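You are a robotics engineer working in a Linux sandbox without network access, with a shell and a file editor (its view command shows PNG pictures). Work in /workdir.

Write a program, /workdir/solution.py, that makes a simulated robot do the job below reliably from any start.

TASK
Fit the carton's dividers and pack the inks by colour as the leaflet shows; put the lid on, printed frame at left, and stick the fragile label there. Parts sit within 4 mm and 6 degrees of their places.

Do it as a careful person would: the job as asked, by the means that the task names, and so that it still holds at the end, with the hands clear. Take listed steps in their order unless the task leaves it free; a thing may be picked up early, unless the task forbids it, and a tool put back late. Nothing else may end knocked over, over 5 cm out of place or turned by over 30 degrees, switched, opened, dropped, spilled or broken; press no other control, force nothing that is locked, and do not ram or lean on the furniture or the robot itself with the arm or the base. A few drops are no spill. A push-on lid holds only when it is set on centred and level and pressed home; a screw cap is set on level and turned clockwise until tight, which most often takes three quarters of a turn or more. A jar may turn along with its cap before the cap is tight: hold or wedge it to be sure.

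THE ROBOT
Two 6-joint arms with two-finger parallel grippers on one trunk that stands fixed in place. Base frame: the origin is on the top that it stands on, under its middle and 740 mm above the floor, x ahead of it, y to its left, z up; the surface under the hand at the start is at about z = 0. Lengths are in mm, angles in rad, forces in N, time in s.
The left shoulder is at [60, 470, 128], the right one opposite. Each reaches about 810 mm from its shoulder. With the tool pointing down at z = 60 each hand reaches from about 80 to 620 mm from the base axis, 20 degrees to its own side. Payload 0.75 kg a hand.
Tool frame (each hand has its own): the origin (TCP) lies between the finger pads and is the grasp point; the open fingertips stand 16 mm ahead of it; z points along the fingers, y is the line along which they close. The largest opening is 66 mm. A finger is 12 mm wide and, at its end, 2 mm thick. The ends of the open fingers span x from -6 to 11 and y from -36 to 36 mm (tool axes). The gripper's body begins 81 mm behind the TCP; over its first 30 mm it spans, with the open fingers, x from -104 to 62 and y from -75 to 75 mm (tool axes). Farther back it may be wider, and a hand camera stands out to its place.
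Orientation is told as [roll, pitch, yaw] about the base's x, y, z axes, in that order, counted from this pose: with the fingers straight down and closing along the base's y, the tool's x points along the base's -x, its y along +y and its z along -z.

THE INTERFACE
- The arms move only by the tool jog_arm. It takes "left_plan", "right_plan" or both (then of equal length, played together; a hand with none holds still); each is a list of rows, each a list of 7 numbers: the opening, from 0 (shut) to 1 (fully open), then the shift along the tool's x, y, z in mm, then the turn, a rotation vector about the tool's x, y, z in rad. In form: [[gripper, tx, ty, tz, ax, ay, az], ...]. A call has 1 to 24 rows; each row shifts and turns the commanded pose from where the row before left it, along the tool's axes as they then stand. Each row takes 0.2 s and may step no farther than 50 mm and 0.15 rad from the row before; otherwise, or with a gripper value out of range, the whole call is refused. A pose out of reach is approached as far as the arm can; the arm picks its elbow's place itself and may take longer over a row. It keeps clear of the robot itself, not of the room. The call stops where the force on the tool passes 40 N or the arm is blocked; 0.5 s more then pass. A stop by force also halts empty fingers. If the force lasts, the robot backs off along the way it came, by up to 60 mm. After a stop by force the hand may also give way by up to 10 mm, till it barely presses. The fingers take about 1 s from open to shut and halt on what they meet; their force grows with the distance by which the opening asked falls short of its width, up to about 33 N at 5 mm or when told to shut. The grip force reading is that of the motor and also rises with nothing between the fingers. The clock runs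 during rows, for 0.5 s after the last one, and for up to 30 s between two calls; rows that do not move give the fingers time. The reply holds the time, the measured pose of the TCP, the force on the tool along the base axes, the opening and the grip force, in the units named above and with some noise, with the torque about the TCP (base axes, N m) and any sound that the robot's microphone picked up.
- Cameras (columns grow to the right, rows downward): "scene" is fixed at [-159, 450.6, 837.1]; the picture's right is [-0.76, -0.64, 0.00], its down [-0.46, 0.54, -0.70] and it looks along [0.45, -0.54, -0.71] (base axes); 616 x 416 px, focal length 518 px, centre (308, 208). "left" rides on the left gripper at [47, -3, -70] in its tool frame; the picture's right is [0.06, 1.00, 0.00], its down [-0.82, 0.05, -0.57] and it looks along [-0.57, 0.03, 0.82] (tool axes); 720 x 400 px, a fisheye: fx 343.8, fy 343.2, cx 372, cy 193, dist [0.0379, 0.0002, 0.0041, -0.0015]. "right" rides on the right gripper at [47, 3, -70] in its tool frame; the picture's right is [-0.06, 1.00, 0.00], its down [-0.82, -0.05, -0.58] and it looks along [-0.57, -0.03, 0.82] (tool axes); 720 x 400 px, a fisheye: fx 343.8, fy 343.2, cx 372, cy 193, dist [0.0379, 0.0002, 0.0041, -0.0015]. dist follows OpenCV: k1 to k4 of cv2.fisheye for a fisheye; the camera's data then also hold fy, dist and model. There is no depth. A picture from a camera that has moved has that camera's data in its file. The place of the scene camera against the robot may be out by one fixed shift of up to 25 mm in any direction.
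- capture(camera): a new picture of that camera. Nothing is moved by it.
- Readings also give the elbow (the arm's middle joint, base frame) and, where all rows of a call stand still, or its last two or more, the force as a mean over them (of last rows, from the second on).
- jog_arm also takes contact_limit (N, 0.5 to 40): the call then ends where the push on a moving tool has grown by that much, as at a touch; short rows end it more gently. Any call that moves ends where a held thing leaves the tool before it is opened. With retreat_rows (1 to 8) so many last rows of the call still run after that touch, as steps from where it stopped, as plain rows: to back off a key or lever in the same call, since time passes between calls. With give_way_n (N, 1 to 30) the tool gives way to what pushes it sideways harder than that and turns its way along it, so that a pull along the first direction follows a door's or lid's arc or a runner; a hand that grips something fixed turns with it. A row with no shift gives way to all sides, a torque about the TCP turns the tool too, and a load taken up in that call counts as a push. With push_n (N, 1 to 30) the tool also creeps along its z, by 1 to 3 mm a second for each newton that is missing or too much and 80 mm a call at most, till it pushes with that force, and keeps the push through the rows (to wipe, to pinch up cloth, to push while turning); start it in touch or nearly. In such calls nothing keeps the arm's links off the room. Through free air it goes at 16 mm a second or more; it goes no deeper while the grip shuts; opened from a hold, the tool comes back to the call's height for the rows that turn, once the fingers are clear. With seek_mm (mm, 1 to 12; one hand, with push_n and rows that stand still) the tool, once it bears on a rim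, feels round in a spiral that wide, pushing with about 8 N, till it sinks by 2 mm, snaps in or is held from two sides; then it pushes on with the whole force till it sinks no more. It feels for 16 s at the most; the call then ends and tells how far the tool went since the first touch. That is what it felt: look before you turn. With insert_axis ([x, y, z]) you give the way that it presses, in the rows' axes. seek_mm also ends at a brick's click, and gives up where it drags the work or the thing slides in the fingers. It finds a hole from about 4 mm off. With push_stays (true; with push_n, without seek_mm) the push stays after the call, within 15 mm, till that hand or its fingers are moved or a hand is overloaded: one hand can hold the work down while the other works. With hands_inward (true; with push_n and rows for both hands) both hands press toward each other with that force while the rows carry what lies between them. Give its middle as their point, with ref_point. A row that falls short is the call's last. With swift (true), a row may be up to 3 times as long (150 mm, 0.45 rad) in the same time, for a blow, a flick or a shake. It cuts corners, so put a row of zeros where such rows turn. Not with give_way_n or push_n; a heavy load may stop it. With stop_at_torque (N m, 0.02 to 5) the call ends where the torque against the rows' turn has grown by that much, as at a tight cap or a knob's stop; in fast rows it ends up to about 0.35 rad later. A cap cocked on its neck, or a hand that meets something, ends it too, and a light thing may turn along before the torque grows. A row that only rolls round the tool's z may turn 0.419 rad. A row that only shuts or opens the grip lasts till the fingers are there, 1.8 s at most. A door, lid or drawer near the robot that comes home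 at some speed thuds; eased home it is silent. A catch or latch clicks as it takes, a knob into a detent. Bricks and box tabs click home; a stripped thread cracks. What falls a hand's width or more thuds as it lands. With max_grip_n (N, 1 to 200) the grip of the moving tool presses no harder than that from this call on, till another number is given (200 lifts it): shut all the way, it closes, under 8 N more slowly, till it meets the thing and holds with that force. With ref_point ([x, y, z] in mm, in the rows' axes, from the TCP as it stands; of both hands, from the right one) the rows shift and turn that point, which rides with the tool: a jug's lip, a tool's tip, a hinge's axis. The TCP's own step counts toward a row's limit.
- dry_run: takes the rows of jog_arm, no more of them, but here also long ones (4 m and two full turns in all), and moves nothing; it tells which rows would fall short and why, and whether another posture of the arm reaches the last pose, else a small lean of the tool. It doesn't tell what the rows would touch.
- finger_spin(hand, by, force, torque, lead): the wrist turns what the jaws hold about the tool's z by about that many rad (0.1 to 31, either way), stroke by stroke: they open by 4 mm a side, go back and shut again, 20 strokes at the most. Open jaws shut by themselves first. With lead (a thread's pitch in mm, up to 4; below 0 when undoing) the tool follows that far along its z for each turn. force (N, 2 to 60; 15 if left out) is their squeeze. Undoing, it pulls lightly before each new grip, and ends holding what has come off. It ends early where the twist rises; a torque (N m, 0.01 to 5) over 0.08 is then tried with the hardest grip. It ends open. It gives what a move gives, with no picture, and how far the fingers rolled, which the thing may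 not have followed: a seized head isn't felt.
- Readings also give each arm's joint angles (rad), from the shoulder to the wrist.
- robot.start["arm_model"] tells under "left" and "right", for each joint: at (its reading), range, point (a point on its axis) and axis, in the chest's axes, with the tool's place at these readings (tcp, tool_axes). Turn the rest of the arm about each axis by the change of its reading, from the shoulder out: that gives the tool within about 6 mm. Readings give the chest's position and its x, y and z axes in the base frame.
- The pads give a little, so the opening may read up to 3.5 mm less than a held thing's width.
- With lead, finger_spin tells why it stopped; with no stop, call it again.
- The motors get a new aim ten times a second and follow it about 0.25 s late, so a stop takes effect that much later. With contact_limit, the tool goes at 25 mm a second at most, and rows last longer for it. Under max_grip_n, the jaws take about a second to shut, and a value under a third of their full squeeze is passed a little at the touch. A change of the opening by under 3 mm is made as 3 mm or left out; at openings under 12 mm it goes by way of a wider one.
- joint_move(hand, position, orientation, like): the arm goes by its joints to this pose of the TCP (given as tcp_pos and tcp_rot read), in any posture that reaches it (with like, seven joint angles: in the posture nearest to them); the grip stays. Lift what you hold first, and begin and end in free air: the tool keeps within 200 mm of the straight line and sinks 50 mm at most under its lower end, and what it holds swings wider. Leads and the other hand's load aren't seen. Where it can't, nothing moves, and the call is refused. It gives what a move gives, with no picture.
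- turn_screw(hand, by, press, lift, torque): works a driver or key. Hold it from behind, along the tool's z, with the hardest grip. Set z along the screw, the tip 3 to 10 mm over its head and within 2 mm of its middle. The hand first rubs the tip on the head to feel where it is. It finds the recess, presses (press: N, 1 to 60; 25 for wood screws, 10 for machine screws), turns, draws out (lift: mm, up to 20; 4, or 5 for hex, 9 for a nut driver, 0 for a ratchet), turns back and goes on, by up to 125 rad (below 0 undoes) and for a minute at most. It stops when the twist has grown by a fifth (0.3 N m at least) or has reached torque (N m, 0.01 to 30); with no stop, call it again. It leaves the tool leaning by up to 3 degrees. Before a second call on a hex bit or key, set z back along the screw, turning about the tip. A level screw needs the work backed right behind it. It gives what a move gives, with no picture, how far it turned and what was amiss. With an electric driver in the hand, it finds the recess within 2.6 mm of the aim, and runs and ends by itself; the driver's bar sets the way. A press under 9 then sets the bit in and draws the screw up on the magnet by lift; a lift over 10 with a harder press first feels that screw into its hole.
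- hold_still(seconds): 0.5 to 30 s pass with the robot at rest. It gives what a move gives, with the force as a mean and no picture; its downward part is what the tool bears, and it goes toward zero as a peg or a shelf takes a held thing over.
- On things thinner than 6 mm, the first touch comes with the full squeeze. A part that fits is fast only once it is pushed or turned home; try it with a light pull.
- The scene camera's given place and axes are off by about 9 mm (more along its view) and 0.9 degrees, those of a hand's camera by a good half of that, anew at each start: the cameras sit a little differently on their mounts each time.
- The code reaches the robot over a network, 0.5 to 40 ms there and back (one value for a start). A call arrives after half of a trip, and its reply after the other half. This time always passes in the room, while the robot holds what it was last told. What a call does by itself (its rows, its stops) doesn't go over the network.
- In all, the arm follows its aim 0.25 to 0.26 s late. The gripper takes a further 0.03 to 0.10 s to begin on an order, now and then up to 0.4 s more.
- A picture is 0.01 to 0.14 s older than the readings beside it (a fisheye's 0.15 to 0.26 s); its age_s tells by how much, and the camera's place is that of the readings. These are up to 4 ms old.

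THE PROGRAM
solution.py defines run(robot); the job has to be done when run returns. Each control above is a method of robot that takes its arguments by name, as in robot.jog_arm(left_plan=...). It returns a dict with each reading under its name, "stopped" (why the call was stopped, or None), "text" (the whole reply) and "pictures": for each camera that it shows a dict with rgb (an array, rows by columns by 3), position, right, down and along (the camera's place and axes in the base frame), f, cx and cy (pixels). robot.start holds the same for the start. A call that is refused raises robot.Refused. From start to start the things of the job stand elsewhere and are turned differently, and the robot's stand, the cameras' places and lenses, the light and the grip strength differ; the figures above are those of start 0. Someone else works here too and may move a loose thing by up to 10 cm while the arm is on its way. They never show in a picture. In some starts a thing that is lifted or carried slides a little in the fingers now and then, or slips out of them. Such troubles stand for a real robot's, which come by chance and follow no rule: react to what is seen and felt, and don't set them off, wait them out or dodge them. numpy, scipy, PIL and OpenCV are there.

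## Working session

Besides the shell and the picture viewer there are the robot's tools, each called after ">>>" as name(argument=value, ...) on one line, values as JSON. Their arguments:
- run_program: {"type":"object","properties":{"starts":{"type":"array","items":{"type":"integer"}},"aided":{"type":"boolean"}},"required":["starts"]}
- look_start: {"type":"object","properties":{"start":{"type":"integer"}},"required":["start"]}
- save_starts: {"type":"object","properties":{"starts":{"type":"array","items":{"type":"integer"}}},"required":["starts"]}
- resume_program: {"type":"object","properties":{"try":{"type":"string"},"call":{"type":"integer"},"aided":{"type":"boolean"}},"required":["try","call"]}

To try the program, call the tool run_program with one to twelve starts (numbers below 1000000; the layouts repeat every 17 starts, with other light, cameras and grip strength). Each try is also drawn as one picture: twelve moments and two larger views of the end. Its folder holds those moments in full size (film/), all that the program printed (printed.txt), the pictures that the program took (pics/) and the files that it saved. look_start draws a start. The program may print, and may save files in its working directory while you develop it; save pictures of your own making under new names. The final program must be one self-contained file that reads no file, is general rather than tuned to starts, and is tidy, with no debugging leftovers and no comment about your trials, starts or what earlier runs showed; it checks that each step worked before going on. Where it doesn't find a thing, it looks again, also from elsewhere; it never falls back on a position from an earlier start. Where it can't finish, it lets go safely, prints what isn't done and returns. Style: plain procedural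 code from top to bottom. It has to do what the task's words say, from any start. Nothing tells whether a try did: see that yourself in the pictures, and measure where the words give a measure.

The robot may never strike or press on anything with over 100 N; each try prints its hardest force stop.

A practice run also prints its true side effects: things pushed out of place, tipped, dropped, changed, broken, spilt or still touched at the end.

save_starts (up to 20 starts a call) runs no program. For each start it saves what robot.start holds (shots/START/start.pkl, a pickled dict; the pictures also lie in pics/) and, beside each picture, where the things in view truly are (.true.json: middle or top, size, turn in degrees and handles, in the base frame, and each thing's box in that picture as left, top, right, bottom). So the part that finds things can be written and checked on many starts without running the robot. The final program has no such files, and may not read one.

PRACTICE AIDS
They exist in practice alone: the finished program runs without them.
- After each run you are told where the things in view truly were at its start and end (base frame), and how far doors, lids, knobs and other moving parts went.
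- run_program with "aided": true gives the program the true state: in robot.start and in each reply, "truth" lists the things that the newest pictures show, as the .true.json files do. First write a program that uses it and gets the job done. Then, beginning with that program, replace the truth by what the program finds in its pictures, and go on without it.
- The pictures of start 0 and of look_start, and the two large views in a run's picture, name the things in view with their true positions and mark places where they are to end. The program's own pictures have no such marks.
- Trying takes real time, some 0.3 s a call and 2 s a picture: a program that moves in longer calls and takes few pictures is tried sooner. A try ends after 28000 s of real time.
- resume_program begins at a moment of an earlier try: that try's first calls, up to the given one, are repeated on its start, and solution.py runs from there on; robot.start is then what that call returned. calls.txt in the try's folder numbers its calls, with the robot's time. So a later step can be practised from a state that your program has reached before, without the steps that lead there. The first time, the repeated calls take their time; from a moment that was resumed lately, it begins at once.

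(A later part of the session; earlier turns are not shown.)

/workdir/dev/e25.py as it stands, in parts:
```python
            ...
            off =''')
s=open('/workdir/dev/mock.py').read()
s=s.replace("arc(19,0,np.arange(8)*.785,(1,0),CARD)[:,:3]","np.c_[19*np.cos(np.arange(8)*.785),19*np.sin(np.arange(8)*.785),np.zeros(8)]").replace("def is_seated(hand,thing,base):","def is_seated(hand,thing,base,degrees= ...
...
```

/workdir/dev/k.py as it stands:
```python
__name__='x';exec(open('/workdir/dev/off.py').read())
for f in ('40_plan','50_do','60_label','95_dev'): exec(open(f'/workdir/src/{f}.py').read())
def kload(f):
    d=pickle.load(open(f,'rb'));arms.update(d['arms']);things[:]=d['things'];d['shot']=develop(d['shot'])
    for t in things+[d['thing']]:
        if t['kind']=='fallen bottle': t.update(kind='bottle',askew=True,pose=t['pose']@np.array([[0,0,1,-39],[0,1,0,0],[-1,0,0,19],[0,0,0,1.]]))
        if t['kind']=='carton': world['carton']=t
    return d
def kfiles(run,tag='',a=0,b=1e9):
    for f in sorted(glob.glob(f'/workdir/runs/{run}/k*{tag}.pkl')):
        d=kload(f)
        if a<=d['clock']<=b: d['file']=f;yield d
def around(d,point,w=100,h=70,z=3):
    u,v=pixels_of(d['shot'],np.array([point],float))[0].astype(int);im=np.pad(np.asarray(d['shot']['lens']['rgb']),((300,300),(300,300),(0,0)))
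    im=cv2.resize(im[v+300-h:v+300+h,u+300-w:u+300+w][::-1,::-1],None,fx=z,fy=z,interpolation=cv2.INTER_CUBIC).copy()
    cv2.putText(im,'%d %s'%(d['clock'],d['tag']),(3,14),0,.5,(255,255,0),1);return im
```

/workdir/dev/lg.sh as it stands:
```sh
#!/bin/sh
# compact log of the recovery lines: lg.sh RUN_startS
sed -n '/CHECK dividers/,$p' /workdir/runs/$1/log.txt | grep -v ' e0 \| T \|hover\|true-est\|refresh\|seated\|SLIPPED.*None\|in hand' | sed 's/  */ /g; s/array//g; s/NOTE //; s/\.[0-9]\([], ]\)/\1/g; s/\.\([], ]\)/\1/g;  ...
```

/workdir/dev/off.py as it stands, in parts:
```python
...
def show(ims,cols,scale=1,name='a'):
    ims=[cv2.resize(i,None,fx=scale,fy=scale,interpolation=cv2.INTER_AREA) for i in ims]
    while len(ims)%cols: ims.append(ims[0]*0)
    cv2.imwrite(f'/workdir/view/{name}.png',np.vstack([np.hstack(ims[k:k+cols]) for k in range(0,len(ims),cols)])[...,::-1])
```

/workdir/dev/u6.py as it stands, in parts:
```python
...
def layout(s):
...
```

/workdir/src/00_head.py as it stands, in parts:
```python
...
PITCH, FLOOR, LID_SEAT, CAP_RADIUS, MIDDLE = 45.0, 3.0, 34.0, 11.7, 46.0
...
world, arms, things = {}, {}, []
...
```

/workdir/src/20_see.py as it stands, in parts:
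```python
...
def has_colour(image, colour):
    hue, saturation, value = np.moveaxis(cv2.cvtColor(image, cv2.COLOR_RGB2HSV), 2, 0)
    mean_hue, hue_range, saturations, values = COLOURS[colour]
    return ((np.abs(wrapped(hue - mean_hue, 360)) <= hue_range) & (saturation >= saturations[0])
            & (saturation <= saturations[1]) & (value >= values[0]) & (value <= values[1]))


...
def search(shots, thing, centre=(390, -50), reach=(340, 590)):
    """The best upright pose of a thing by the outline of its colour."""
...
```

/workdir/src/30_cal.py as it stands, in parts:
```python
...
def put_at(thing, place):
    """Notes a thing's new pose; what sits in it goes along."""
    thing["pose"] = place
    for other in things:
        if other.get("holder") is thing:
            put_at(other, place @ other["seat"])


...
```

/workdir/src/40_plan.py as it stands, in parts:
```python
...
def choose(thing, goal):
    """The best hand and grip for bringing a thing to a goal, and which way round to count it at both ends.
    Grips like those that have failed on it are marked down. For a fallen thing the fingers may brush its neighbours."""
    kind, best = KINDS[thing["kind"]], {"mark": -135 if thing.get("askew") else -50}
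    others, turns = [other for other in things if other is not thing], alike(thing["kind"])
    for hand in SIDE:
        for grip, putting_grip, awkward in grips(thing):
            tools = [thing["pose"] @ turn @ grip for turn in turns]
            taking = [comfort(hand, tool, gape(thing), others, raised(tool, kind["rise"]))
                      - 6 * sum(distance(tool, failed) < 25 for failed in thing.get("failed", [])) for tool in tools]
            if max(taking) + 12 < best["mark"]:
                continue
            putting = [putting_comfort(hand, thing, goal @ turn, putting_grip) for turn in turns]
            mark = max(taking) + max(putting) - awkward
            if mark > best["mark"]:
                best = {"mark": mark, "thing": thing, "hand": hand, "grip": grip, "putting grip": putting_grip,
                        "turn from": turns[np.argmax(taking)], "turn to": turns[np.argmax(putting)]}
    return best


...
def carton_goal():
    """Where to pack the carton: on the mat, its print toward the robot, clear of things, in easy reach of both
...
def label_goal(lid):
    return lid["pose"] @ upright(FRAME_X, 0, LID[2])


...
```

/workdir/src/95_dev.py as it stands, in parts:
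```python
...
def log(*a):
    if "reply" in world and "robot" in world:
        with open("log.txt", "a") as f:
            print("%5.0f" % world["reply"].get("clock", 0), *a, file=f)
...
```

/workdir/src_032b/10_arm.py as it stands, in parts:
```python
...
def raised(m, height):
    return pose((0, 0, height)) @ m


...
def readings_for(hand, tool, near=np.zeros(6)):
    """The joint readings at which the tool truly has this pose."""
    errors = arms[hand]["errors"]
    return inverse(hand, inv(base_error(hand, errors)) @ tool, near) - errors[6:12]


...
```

```bash
cd /workdir && for s in 2 3 6 7 8; do echo "== $s"; sh dev/lg.sh 034_start$s 150 | grep -v 'take.* h -\?[0-9]\.[0-9]$'; done; grep -B3 -A3 "left the tool" runs/034_start0/log.txt | cut -c1-150 | head -24
```

```text
== 2

 313 CHECK dividers
 330 take yellow right m23 lean 0 22 [0 0 -0]
 331 DROP yellow 13 13 [67 22 95] SLIP
 358 askew yellow 5 fit 1.51 [299 -109 48] tilt 5 yaw -4 TRUE [[301 -108 45] 15 0]
 385 take yellow right m22 lean 0 22 [0 0 0] h 1.9 TRUE [[279 -87 29] 0 0 [278 -43 29] 1 0 [277 2 29] 0 0]
 465 doubt yellow
 640 take green right m23 lean 0 21 [-0 -1 -0]
 646 DROP green 24 27 [37 -8 96] SLIP
 676 askew green 5 fit 1.98 [264 -58 67] tilt 102 yaw 113 TRUE [[264 -58 68] 29 99]
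 702 miss [-1 2 -10 0 -0 0]
 703 RETAKE green
 726 askew green 5 fit 2.05 [264 -59 68] tilt 103 yaw 112 TRUE [[263 -59 68] 30 99]
 744 miss [1 -3 -6 -0 0 -0]
 745 RETAKE green
 770 askew green 5 fit 2.10 [264 -59 67] tilt 103 yaw 113 TRUE [[263 -59 68] 30 99]
 784 miss [1 0 -9 0 -0 0]
 785 RETAKE green
 808 askew green 5 fit 2.04 [276 -64 67] tilt 102 yaw 114 TRUE [[263 -59 68] 31 98]
 830 take green left m-101 lean 0 31 [0 3 -0]
 832 miss [0 3 -0 -0 0 0]
 833 RETAKE green
 854 askew green 5 fit 2.16 [278 -67 67] tilt 102 yaw 116 TRUE [[263 -62 68] 34 99]
 877 miss [-2 4 -6 -0 -0 -0]
 878 RETAKE green
 901 askew green 5 fit 2.06 [282 -65 67] tilt 104 yaw 114 TRUE [[262 -62 68] 32 99]
 901 STUCK could not move the green

== 3

 320 CHECK dividers
 458 take green left m21 lean 0 22 [0 1 -0]
 459 DROP green 8 11 [-54 46 98] SLIP
 484 askew green 5 fit 0.62 [333 35 41] tilt 1 yaw -93 TRUE []
 570 askew green 20 fit 1.70 [333 35 41] tilt 1 yaw -32 TRUE [[333 36 42] 163 0]
 602 askew green 5 fit 0.55 [334 35 42] tilt 2 yaw -121 TRUE [[333 36 42] 163 0]
 687 askew green 20 fit 1.67 [333 35 41] tilt 1 yaw -49 TRUE [[333 36 42] 163 0]
 718 askew green 5 fit 0.54 [334 35 41] tilt 1 yaw -175 TRUE [[333 36 42] 163 0]
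 803 askew green 20 fit 1.70 [333 35 41] tilt 1 yaw -70 TRUE [[333 36 42] 163 0]
 803 STUCK lost sight of the green

== 6

 313 CHECK dividers
 431 take blue right m18 lean 0 22 [0 -0 0]
 432 DROP blue 16 18 [-22 22 95] SLIP
 461 askew blue 5 fit 2.20 [359 61 21] tilt 93 yaw -2 TRUE [[360 62 21] 90 90]
 481 askew blue 5 fit 2.43 [359 61 22] tilt 91 yaw -2 TRUE [[360 62 21] 90 90] TRUE [[262 14 29] -1 0 [263 59 29] 1 2 [263 103 29] 0 1]
 563 take green right m15 lean 0 22 [0 -0 -0]
 564 DROP green 12 34 [139 11 98] SLIP
 598 askew green 5 fit 0.43 [262 -149 15] tilt 94 yaw -103 TRUE [[262 -143 19] 167 90]
 630 askew green 5 fit 2.16 [262 -144 20] tilt 89 yaw -103 TRUE [[262 -143 19] 167 90] TRUE [[262 15 30] -1 0 [263 60 30] 0 0 [263 104 30] 0 1]
 677 take green right m15 lean 0 23 [0 -0 -1]
 678 DROP green 3 32 [405 -146 92] SLIP
 712 askew green 5 fit 0.00 [237 -22 49] tilt 5 yaw -6 TRUE [[263 -143 19] 167 90]
 799 askew green 20 fit 0.88 [120 -342 39] tilt 3 yaw 16 TRUE [[263 -143 19] 167 90]
 844 askew green 5 fit 1.06 [122 -341 40] tilt 0 yaw -7 TRUE [[123 -341 39] 15 0 [263 -143 19] 167 90]
 860 take green right m15 lean 0 22 [-0 -0 0] h 1.7 TRUE [[263 15 30] -1 0 [263 60 30] -1 0 [263 104 30] 0 1]
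 924 take yellow right m19 lean 0 22 [-0 -0 -1]
 925 DROP yellow 36 39 [-9 -9 94] SLIP
 963 askew yellow 5 fit 2.04 [237 71 71] tilt 93 yaw 129 TRUE [[238 72 71] 38 93]
 990 take yellow left m20 lean 1 21 [0 0 0]
 998 refused swing left [-1 -0 2 -0 -0 -0]
 999 short of target left [-85 -21 -3 0 -0 0] [-1 -0 2 -2 0 3] ['chest position: [-0 -0 128]' 'chest axes: [[1 0 0] [0 1 0] [0 0 1]]']
 1001 refused swing left [-1 -0 2 -0 -0 -0]
 1002 short of target left [-44 -7 -2 0 -0 0] [-1 -0 2 -2 0 3] ['chest position: [-0 -0 128]' 'chest axes: [[1 0 0] [0 1 0] [0 0 1]]']
 1002 STUCK could not put the yellow down h 1.6

== 7

 325 CHECK dividers
 453 take green right m18 lean 0 21 [1 0 0]
 454 DROP green 3 12 [128 81 93] SLIP
 473 askew green 5 fit 0.13 [330 -141 15] tilt 93 yaw -29 TRUE []
 561 askew green 20 fit 2.25 [330 -140 39] tilt 1 yaw -171 TRUE []
 596 askew green 5 fit 1.30 [330 -140 39] tilt 1 yaw -163 TRUE [[329 -141 39] -177 0]
 613 take green right m18 lean 0 21 [0 -1 -0] h 1.0 TRUE [[249 -57 30] 1 0 [250 -12 30] -1 1 [252 33 30] 0 0]
 752 take yellow right m22 lean 0 22 [-0 -1 -0]
 757 DROP yellow 18 20 [-22 -22 95] SLIP
 780 askew yellow 5 fit 1.48 [234 19 68] tilt 101 yaw 114 TRUE [[235 19 68] -156 98]
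 811 take yellow left m8 lean 0 22 [-0 -0 0]
 819 refused swing left [-1 0 1 -1 0 -0] h 6.4 TRUE [[251 -58 30] 5 0 [253 -13 30] 0 0 [255 32 30] -1 0]
 938 CHECK bottles
 961 take lid left m21 lean 0 10 [0 -0 0]
 962 DROP lid 5 25 [-357 210 95] SLIP
 994 askew lid 5 fit 1.63 [243 -40 48] tilt 3 yaw -74 TRUE [[476 383 38] 32 0]
 1007 miss [-4 2 -14 -0 -0 -0]
 1008 RETAKE lid
 1028 askew lid 5 fit 1.61 [264 9 42] tilt 4 yaw 176 TRUE [[476 382 38] 32 0]
 1036 miss [0 -2 -20 0 -0 0]
 1037 RETAKE lid
 1054 askew lid 5 fit 1.56 [264 12 41] tilt 5 yaw -161 TRUE [[476 382 38] 32 0]
 1062 miss [-7 -4 -23 0 -0 -0]
 1063 RETAKE lid
 1082 askew lid 5 fit 1.60 [243 -42 49] tilt 5 yaw -50 TRUE [[476 382 38] 32 0]
 1092 take lid right m-93 lean 0 0 [-1 0 -3]
 1093 miss [-1 0 -3 -0 -0 0]
 1094 RETAKE lid
 1114 askew lid 5 fit 1.60 [240 -42 48] tilt 5 yaw -12 TRUE [[476 382 38] 32 0]
 1124 miss [-7 3 -12 -0 -0 -0]
 1126 RETAKE lid
 1145 askew lid 5 fit 1.62 [241 -41 48] tilt 4 yaw -21 TRUE [[476 381 38] 32 0]
 1145 STUCK could not move the lid

== 8

 303 CHECK dividers
 348 doubt yellow
 395 take blue right m21 lean 0 21 [0 -1 0]
 396 DROP blue 12 13 [-22 22 95] SLIP
 416 askew blue 5 fit 2.21 [276 43 72] tilt 98 yaw 75 TRUE [[278 44 71] 161 93]
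 472 doubt short divider
 475 doubt short divider
 479 doubt short divider
 479 square
 491 take short divider left m17 lean 0 2 [0 -0 0] TRUE [[268 -63 29] 0 0 [268 -18 29] -1 0 [267 27 29] 0 0]
 735 take red right m20 lean 0 22 [0 -1 1]
 741 DROP red 24 23 [-67 -22 95] SLIP
 760 askew red 5 fit 1.84 [262 51 76] tilt 27 yaw -6 TRUE [[262 50 76] 149 34]
 790 take red right m22 lean 0 21 [-0 -0 2] h 3.1 TRUE [[269 -63 30] -1 0 [270 -18 30] 0 0 [269 26 30] 0 1]
 865 CHECK bottles
 878 take lid left m21 lean 0 10 [0 0 1]
 879 DROP lid 15 19 [-38 47 96]
 881 STOP left stopped in row 6 left hand: the held thing left the tool; the commanded pose is now the measured one SLIP
 904 askew lid 5 fit 3.24 [472 302 38] tilt 3 yaw 177 TRUE [[472 302 38] -93 0]
 942 CHECK lid
 960 take label left m2 lean 1 0 [-0 -1 0]
 972 laid [-0 0 1 -0 0 -0]
 986 pin right [0 1 2] [1 0 1 0 1 -1]
 986 pinned [-2 1 -0 0 0 -0]
 1019 pin right [2 4 1] [0 0 2 1 0 -1]
 1028 pin left [1 -3 2] [-1 0 1 0 0 -0]

  485       refresh blue ink 1.00 1.00 moved 0.6
  487       hover blue ink ('1.00 1.00', array([-0.7,  0.8,  0.1]))
  494 take blue ink right mark 18 lean 0.4 21.9 [-0.9  0.7 -0.9]
  502 STOP right stopped in row 5 (right hand): the held thing left the tool; the commanded pose is now the measured one
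  502 SLIPPED blue ink (array([ 389.1, -245.7,   99.9]), array([ 388.6, -258.4,    0. ]))
  521 NOTE askew blue ink 5 fit 2.23 [ 354.6 -215.6   17.2] tilt 89 yaw 128
  521    TRUE [(array([ 356.7, -215.1,   18.5]), -141, 90)]
--
  664       refresh green ink 1.00 1.00 moved 0.1
  667       hover green ink ('1.00 1.00', array([-0. , -0.5,  0.1]))
  674 take green ink right mark 16 lean 0.6 21.9 [0.7 0.3 0.3]
  677 STOP right stopped in row 6 (right hand): the held thing left the tool; the commanded pose is now the measured one
  677 SLIPPED green ink (array([ 286.1, -241.9,   98.2]), array([ 280.5, -268.7,    0. ]))
  702 NOTE askew green ink 5 fit 1.53 [ 227.  -288.6   16.9] tilt 89 yaw -160
  702    TRUE [(array([ 230. , -287.9,   18.5]), 109, 90)]
--
  754       refresh green ink 1.00 1.00 moved 0.6
  761       hover green ink ('0.93 1.00', array([ 0.6, -0.2, -0.1]))
  768 take green ink left mark 20 lean 0.4 22.4 [ 0.2  0.1 -0.4]
  770 STOP left stopped in row 4 (left hand): the held thing left the tool; the commanded pose is now the measured one
  770 SLIPPED green ink (array([ 89.6, -45.2,  89.6]), array([ 92.7, -44.1,   0. ]))
  801 NOTE askew green ink 5 fit 0.66 [ 89.  -46.2  38.6] tilt 1 yaw -139
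  801    TRUE [(array([ 89.9, -47.4,  38.5]), 0, 0), (array([ 229.9, -287.4,   18.5]), 109, 90)]
```

```bash
cd /workdir && cat > dev/y15.py <<'E'
import glob,re,collections,sys
C=collections.defaultdict(lambda:[0,0])
for f in sorted(glob.glob('/workdir/runs/0[23]*/log.txt')):
    if not re.search('024|031|032|03[3-9]',f.split('/')[3][:3]): continue
    L=open(f).read().split('\n')
    for i,l in enumerate(L):
        m=re.search(r'take (\w+) ink (\w+) mark (\S+) lean (\S+) (\S+) (\[.*\])',l)
        if not m: continue
        nxt=[x for x in L[i+1:i+4]]
        ev='ok'
        for x in nxt:
            if 'DROP' in x or 'miss' in x: ev='skip';break
            if 'SLIPPED' in x or 'left the tool' in x: ev='slip';break
            if 'refresh' in x or 'e0' in x: break
        if ev=='skip': continue
        C[m[4]][ev=='slip']+=1
        if ev=='slip': print(f.split('/')[3],l[:5],m.groups(),'dt',int(x[:5])-int(l[:5]))
for k in sorted(C): print(k,C[k])
E
python3 dev/y15.py
```

```text
024_start19   522 ('blue', 'right', '23', '0.0', '22.0', '[ 1.3 -0.1  2.3]') dt 3
024_start28   512 ('green', 'right', '21', '0.0', '21.8', '[ 0.9 -1.1  0. ]') dt 6
024_start32   523 ('blue', 'right', '23', '0.0', '22.0', '[ 0.4 -0.2  0.2]') dt 2
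031_start35   404 ('blue', 'right', '21', '0.2', '21.9', '[-2.1 -1.2 -0.1]') dt 3
031_start37   379 ('red', 'right', '23', '0.0', '22.3', '[-0.6  0.3  0.8]') dt 3
031_start39   478 ('green', 'right', '23', '0.0', '21.9', '[-0.9  1.2  0.1]') dt 2
032_start44   532 ('green', 'right', '22', '0.0', '23.4', '[-0.1 -0.1 -0.2]') dt 8
032_start45   394 ('red', 'right', '21', '0.2', '22.1', '[-1.1 -0.1  0.4]') dt 6
034_start0   494 ('blue', 'right', '18', '0.4', '21.9', '[-0.9  0.7 -0.9]') dt 8
034_start0   674 ('green', 'right', '16', '0.6', '21.9', '[0.7 0.3 0.3]') dt 3
034_start0   768 ('green', 'left', '20', '0.4', '22.4', '[ 0.2  0.1 -0.4]') dt 2
0.0 [171, 6]
0.2 [66, 2]
0.4 [29, 2]
0.5 [1, 0]
0.6 [13, 1]
0.8 [7, 0]
1.0 [1, 0]
```

```bash
cd /workdir && cat > dev/z14.py <<'E'
exec(open('/workdir/dev/k.py').read())
def group(run,t):
    D=[d for d in kfiles(run,'fallen',t-1,t+1)];shots=[d['shot'] for d in D];d=kload(D[0]['file'])
    thing=[x for x in things if x.get('name')==d['thing']['name'] and np.allclose(x['pose'],d['thing']['pose'])][0]
    return shots,thing
if len(sys.argv)<2:
  ims=[]
  for run,t,p in (('034_start0',801,(89,-47,0)),('034_start3',602,(333,36,3)),('034_start4',356,(320,-280,0)),('034_start0',452,(390,-257,0)),('034_start1',514,(300,-155,0))):
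    shots,thing=group(run,t)
    for sh in shots[:5]:
        im=around(dict(shot=dict(sh,lens=dict(sh['lens'],rgb=sh['image'].clip(0,255).astype(np.uint8))),clock=t,tag=''),np.add(p,(0,0,40)),35,50,2)
        m=np.dstack([has_colour(sh['image'],c) for c in ('white',thing['colour'],'glass')]).astype(np.uint8)*255
        ims+=[im,around(dict(shot=dict(sh,lens=dict(sh['lens'],rgb=m)),clock=t,tag=''),np.add(p,(0,0,40)),35,50,2)]
  show(ims,10)
E
python3 dev/z14.py; grep "refused swing\|take yellow ink left" runs/034_start[67]/log.txt
```

```text
runs/034_start6/log.txt:  990 take yellow ink left mark 20 lean 1.0 21.8 [0.  0.2 0.5]
runs/034_start6/log.txt:  998 NOTE refused swing left [-1.3 -0.5  2.8 -0.  -0.2 -0. ]
runs/034_start6/log.txt: 1001 NOTE refused swing left [-1.3 -0.5  2.8 -0.  -0.2 -0. ]
runs/034_start7/log.txt:  811 take yellow ink left mark 8 lean 0.8 22.8 [-0.6 -0.7  0.2]
runs/034_start7/log.txt:  819 NOTE refused swing left [-1.2  0.2  1.6 -1.3  0.2 -0.5]
```

View /workdir/view/a.png

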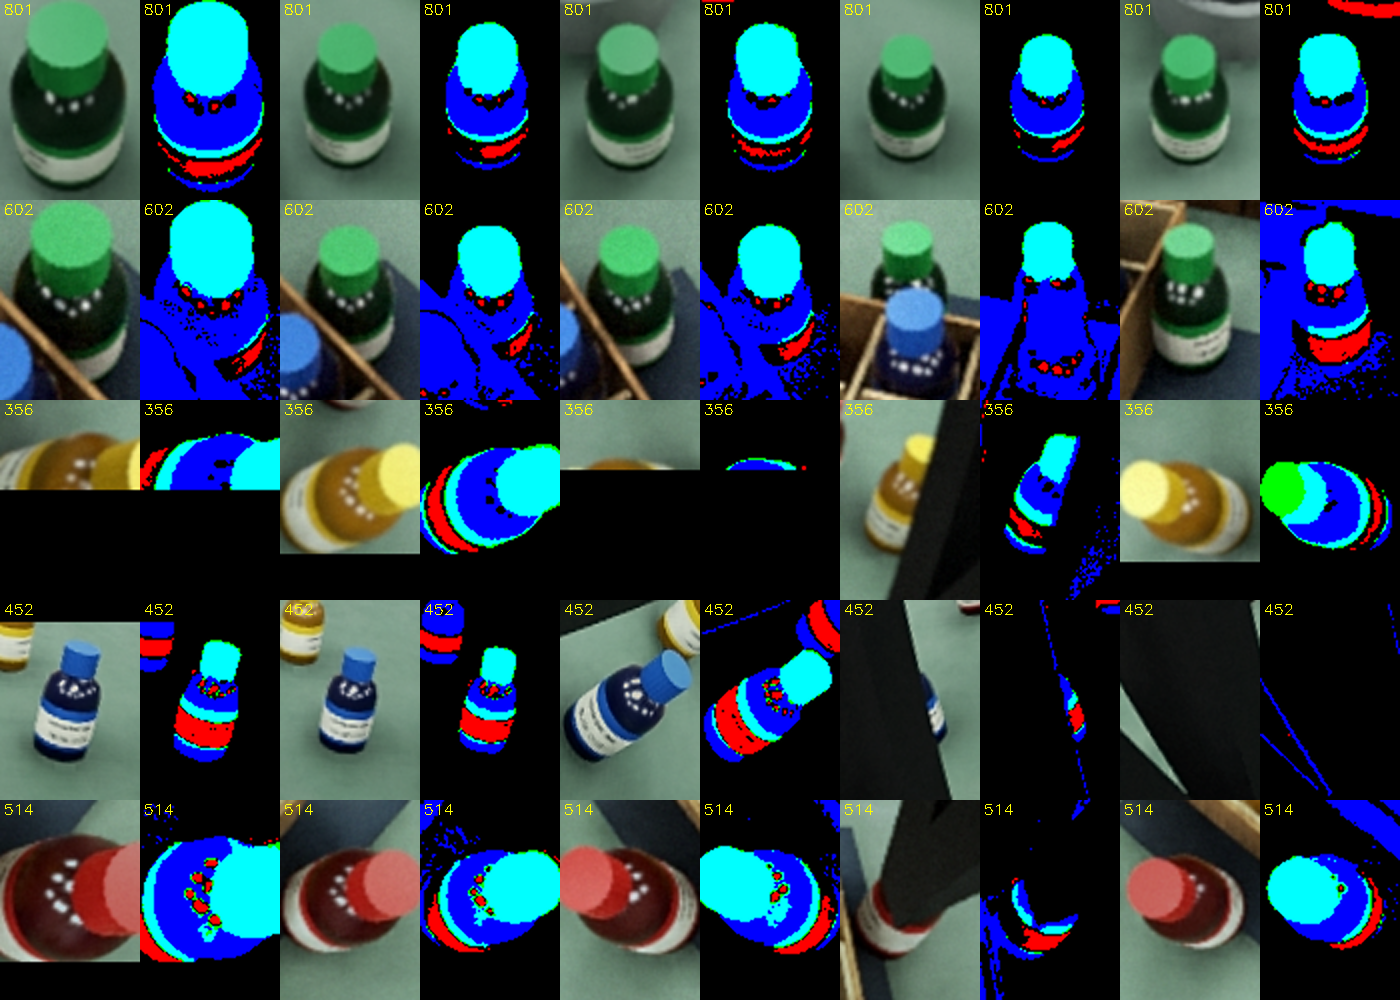

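```bash
cd /workdir && grep -n "joint_move" runs/034_start6/calls.txt | tail -3 | cut -c1-400; tail -3 runs/034_start6/calls.txt | cut -c1-200; grep -h "refused swing" runs/0[23]*/log.txt | wc -l; grep -c "left the tool" runs/032_start4[145]/log.txt runs/031_start3[579]/log.txt; grep -B2 SLIPPED runs/032_start4[15]/log.txt | cut -c1-170
```

```text
538:538 1003.0 s joint_move
550 1030.5 s jog_arm
551 1031.8 s jog_arm
552 1031.9 s capture
3
runs/032_start41/log.txt:1
runs/032_start44/log.txt:1
runs/032_start45/log.txt:1
runs/031_start35/log.txt:1
runs/031_start37/log.txt:1
runs/031_start39/log.txt:1
runs/032_start41/log.txt-  657 take lid left mark 21 lean 0.0 10.8 [ 0.4 -1.8  1.5]
runs/032_start41/log.txt-  669 STOP left stopped in row 19 (left hand): the held thing left the tool; the commanded pose is now the measured one
runs/032_start41/log.txt:  669 SLIPPED lid (array([255.9,  -9.6, 101. ]), array([476.6, 379.8,   0. ]))
--
runs/032_start45/log.txt-  394 take red ink right mark 21 lean 0.2 22.1 [-1.1 -0.1  0.4]
runs/032_start45/log.txt-  400 STOP right stopped in row 15 (right hand): the held thing left the tool; the commanded pose is now the measured one
runs/032_start45/log.txt:  400 SLIPPED red ink (array([291.2,  16.4, 103.4]), array([ 480.8, -178.3,    0. ]))
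```

```bash
cd /workdir && cat > dev/z15.py <<'E'
import sys;sys.argv=['x','lib']
exec(open('/workdir/dev/mock.py').read())
for s in range(17):
    layout(s);g=carton_goal();lid=world['lid'];put_at(world['carton'],g);lid['pose']=raised(g,LID_SEAT);things[:]=[things[0],world['rack'],world['label'],world['feeder'],lid]
    p=choose(world['label'],label_goal(lid));h=p['hand']
    print(s,g[:2,3],h,'%.0f'%p['mark'],readings_for(h,world['label']['pose']@p['grip'])[3:5],readings_for(h,label_goal(lid)@p['putting grip'])[3:5])
E
python3 dev/z15.py > /tmp/a.txt; cat /tmp/a.txt
```

```text
0 [265.  55.] right 5 [-0.42 -0.84] [ 1.05 -0.4 ]
1 [280. -15.] left 2 [ 0.11 -0.93] [-1.42 -0.87]
2 [265. -35.] right 6 [-0.58 -1.01] [ 0.71 -0.48]
3 [265. -15.] right 5 [-0.84 -1.07] [ 0.77 -0.46]
4 [265. -25.] left 3 [ 0.77 -0.91] [ 0.25 -0.51]
5 [ 265. -115.] left 2 [ 0.56 -0.72] [ 0.05 -0.38]
6 [265.  65.] right 3 [-0.35 -0.84] [ 1.12 -0.4 ]
7 [260. -25.] left 2 [ 0.61 -0.91] [ 0.22 -0.51]
8 [280. -15.] left -2 [ 0.73 -0.92] [ 0.38 -0.52]
9 [265. -15.] left 7 [ 0.53 -0.91] [-0.48 -0.54]
10 [265. -15.] left -1 [ 0.78 -0.88] [ 0.32 -0.52]
11 [265.  35.] right 5 [-0.35 -0.87] [ 0.96 -0.42]
12 [265. -25.] left 8 [ 0.1  -0.92] [-0.5  -0.54]
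13 [265. -35.] right 5 [-1.07 -1.21] [ 0.71 -0.48]
14 [265.  75.] right 3 [-0.22 -0.81] [ 1.17 -0.4 ]
15 [265.  55.] right 4 [-0.39 -0.83] [ 1.05 -0.4 ]
16 [245.  35.] right 5 [-0.2  -0.92] [ 1.02 -0.45]
```

```bash
cd /workdir && ls && wc -l src/*.py
```

```text
dev
pics
runs
shots
solution.py
src
src_032b
src_old1
start0
view
  106 src/00_head.py
  272 src/10_arm.py
  321 src/20_see.py
  190 src/30_cal.py
  200 src/40_plan.py
  319 src/50_do.py
   82 src/60_label.py
   68 src/90_run.py
   62 src/95_dev.py
 1620 total
```

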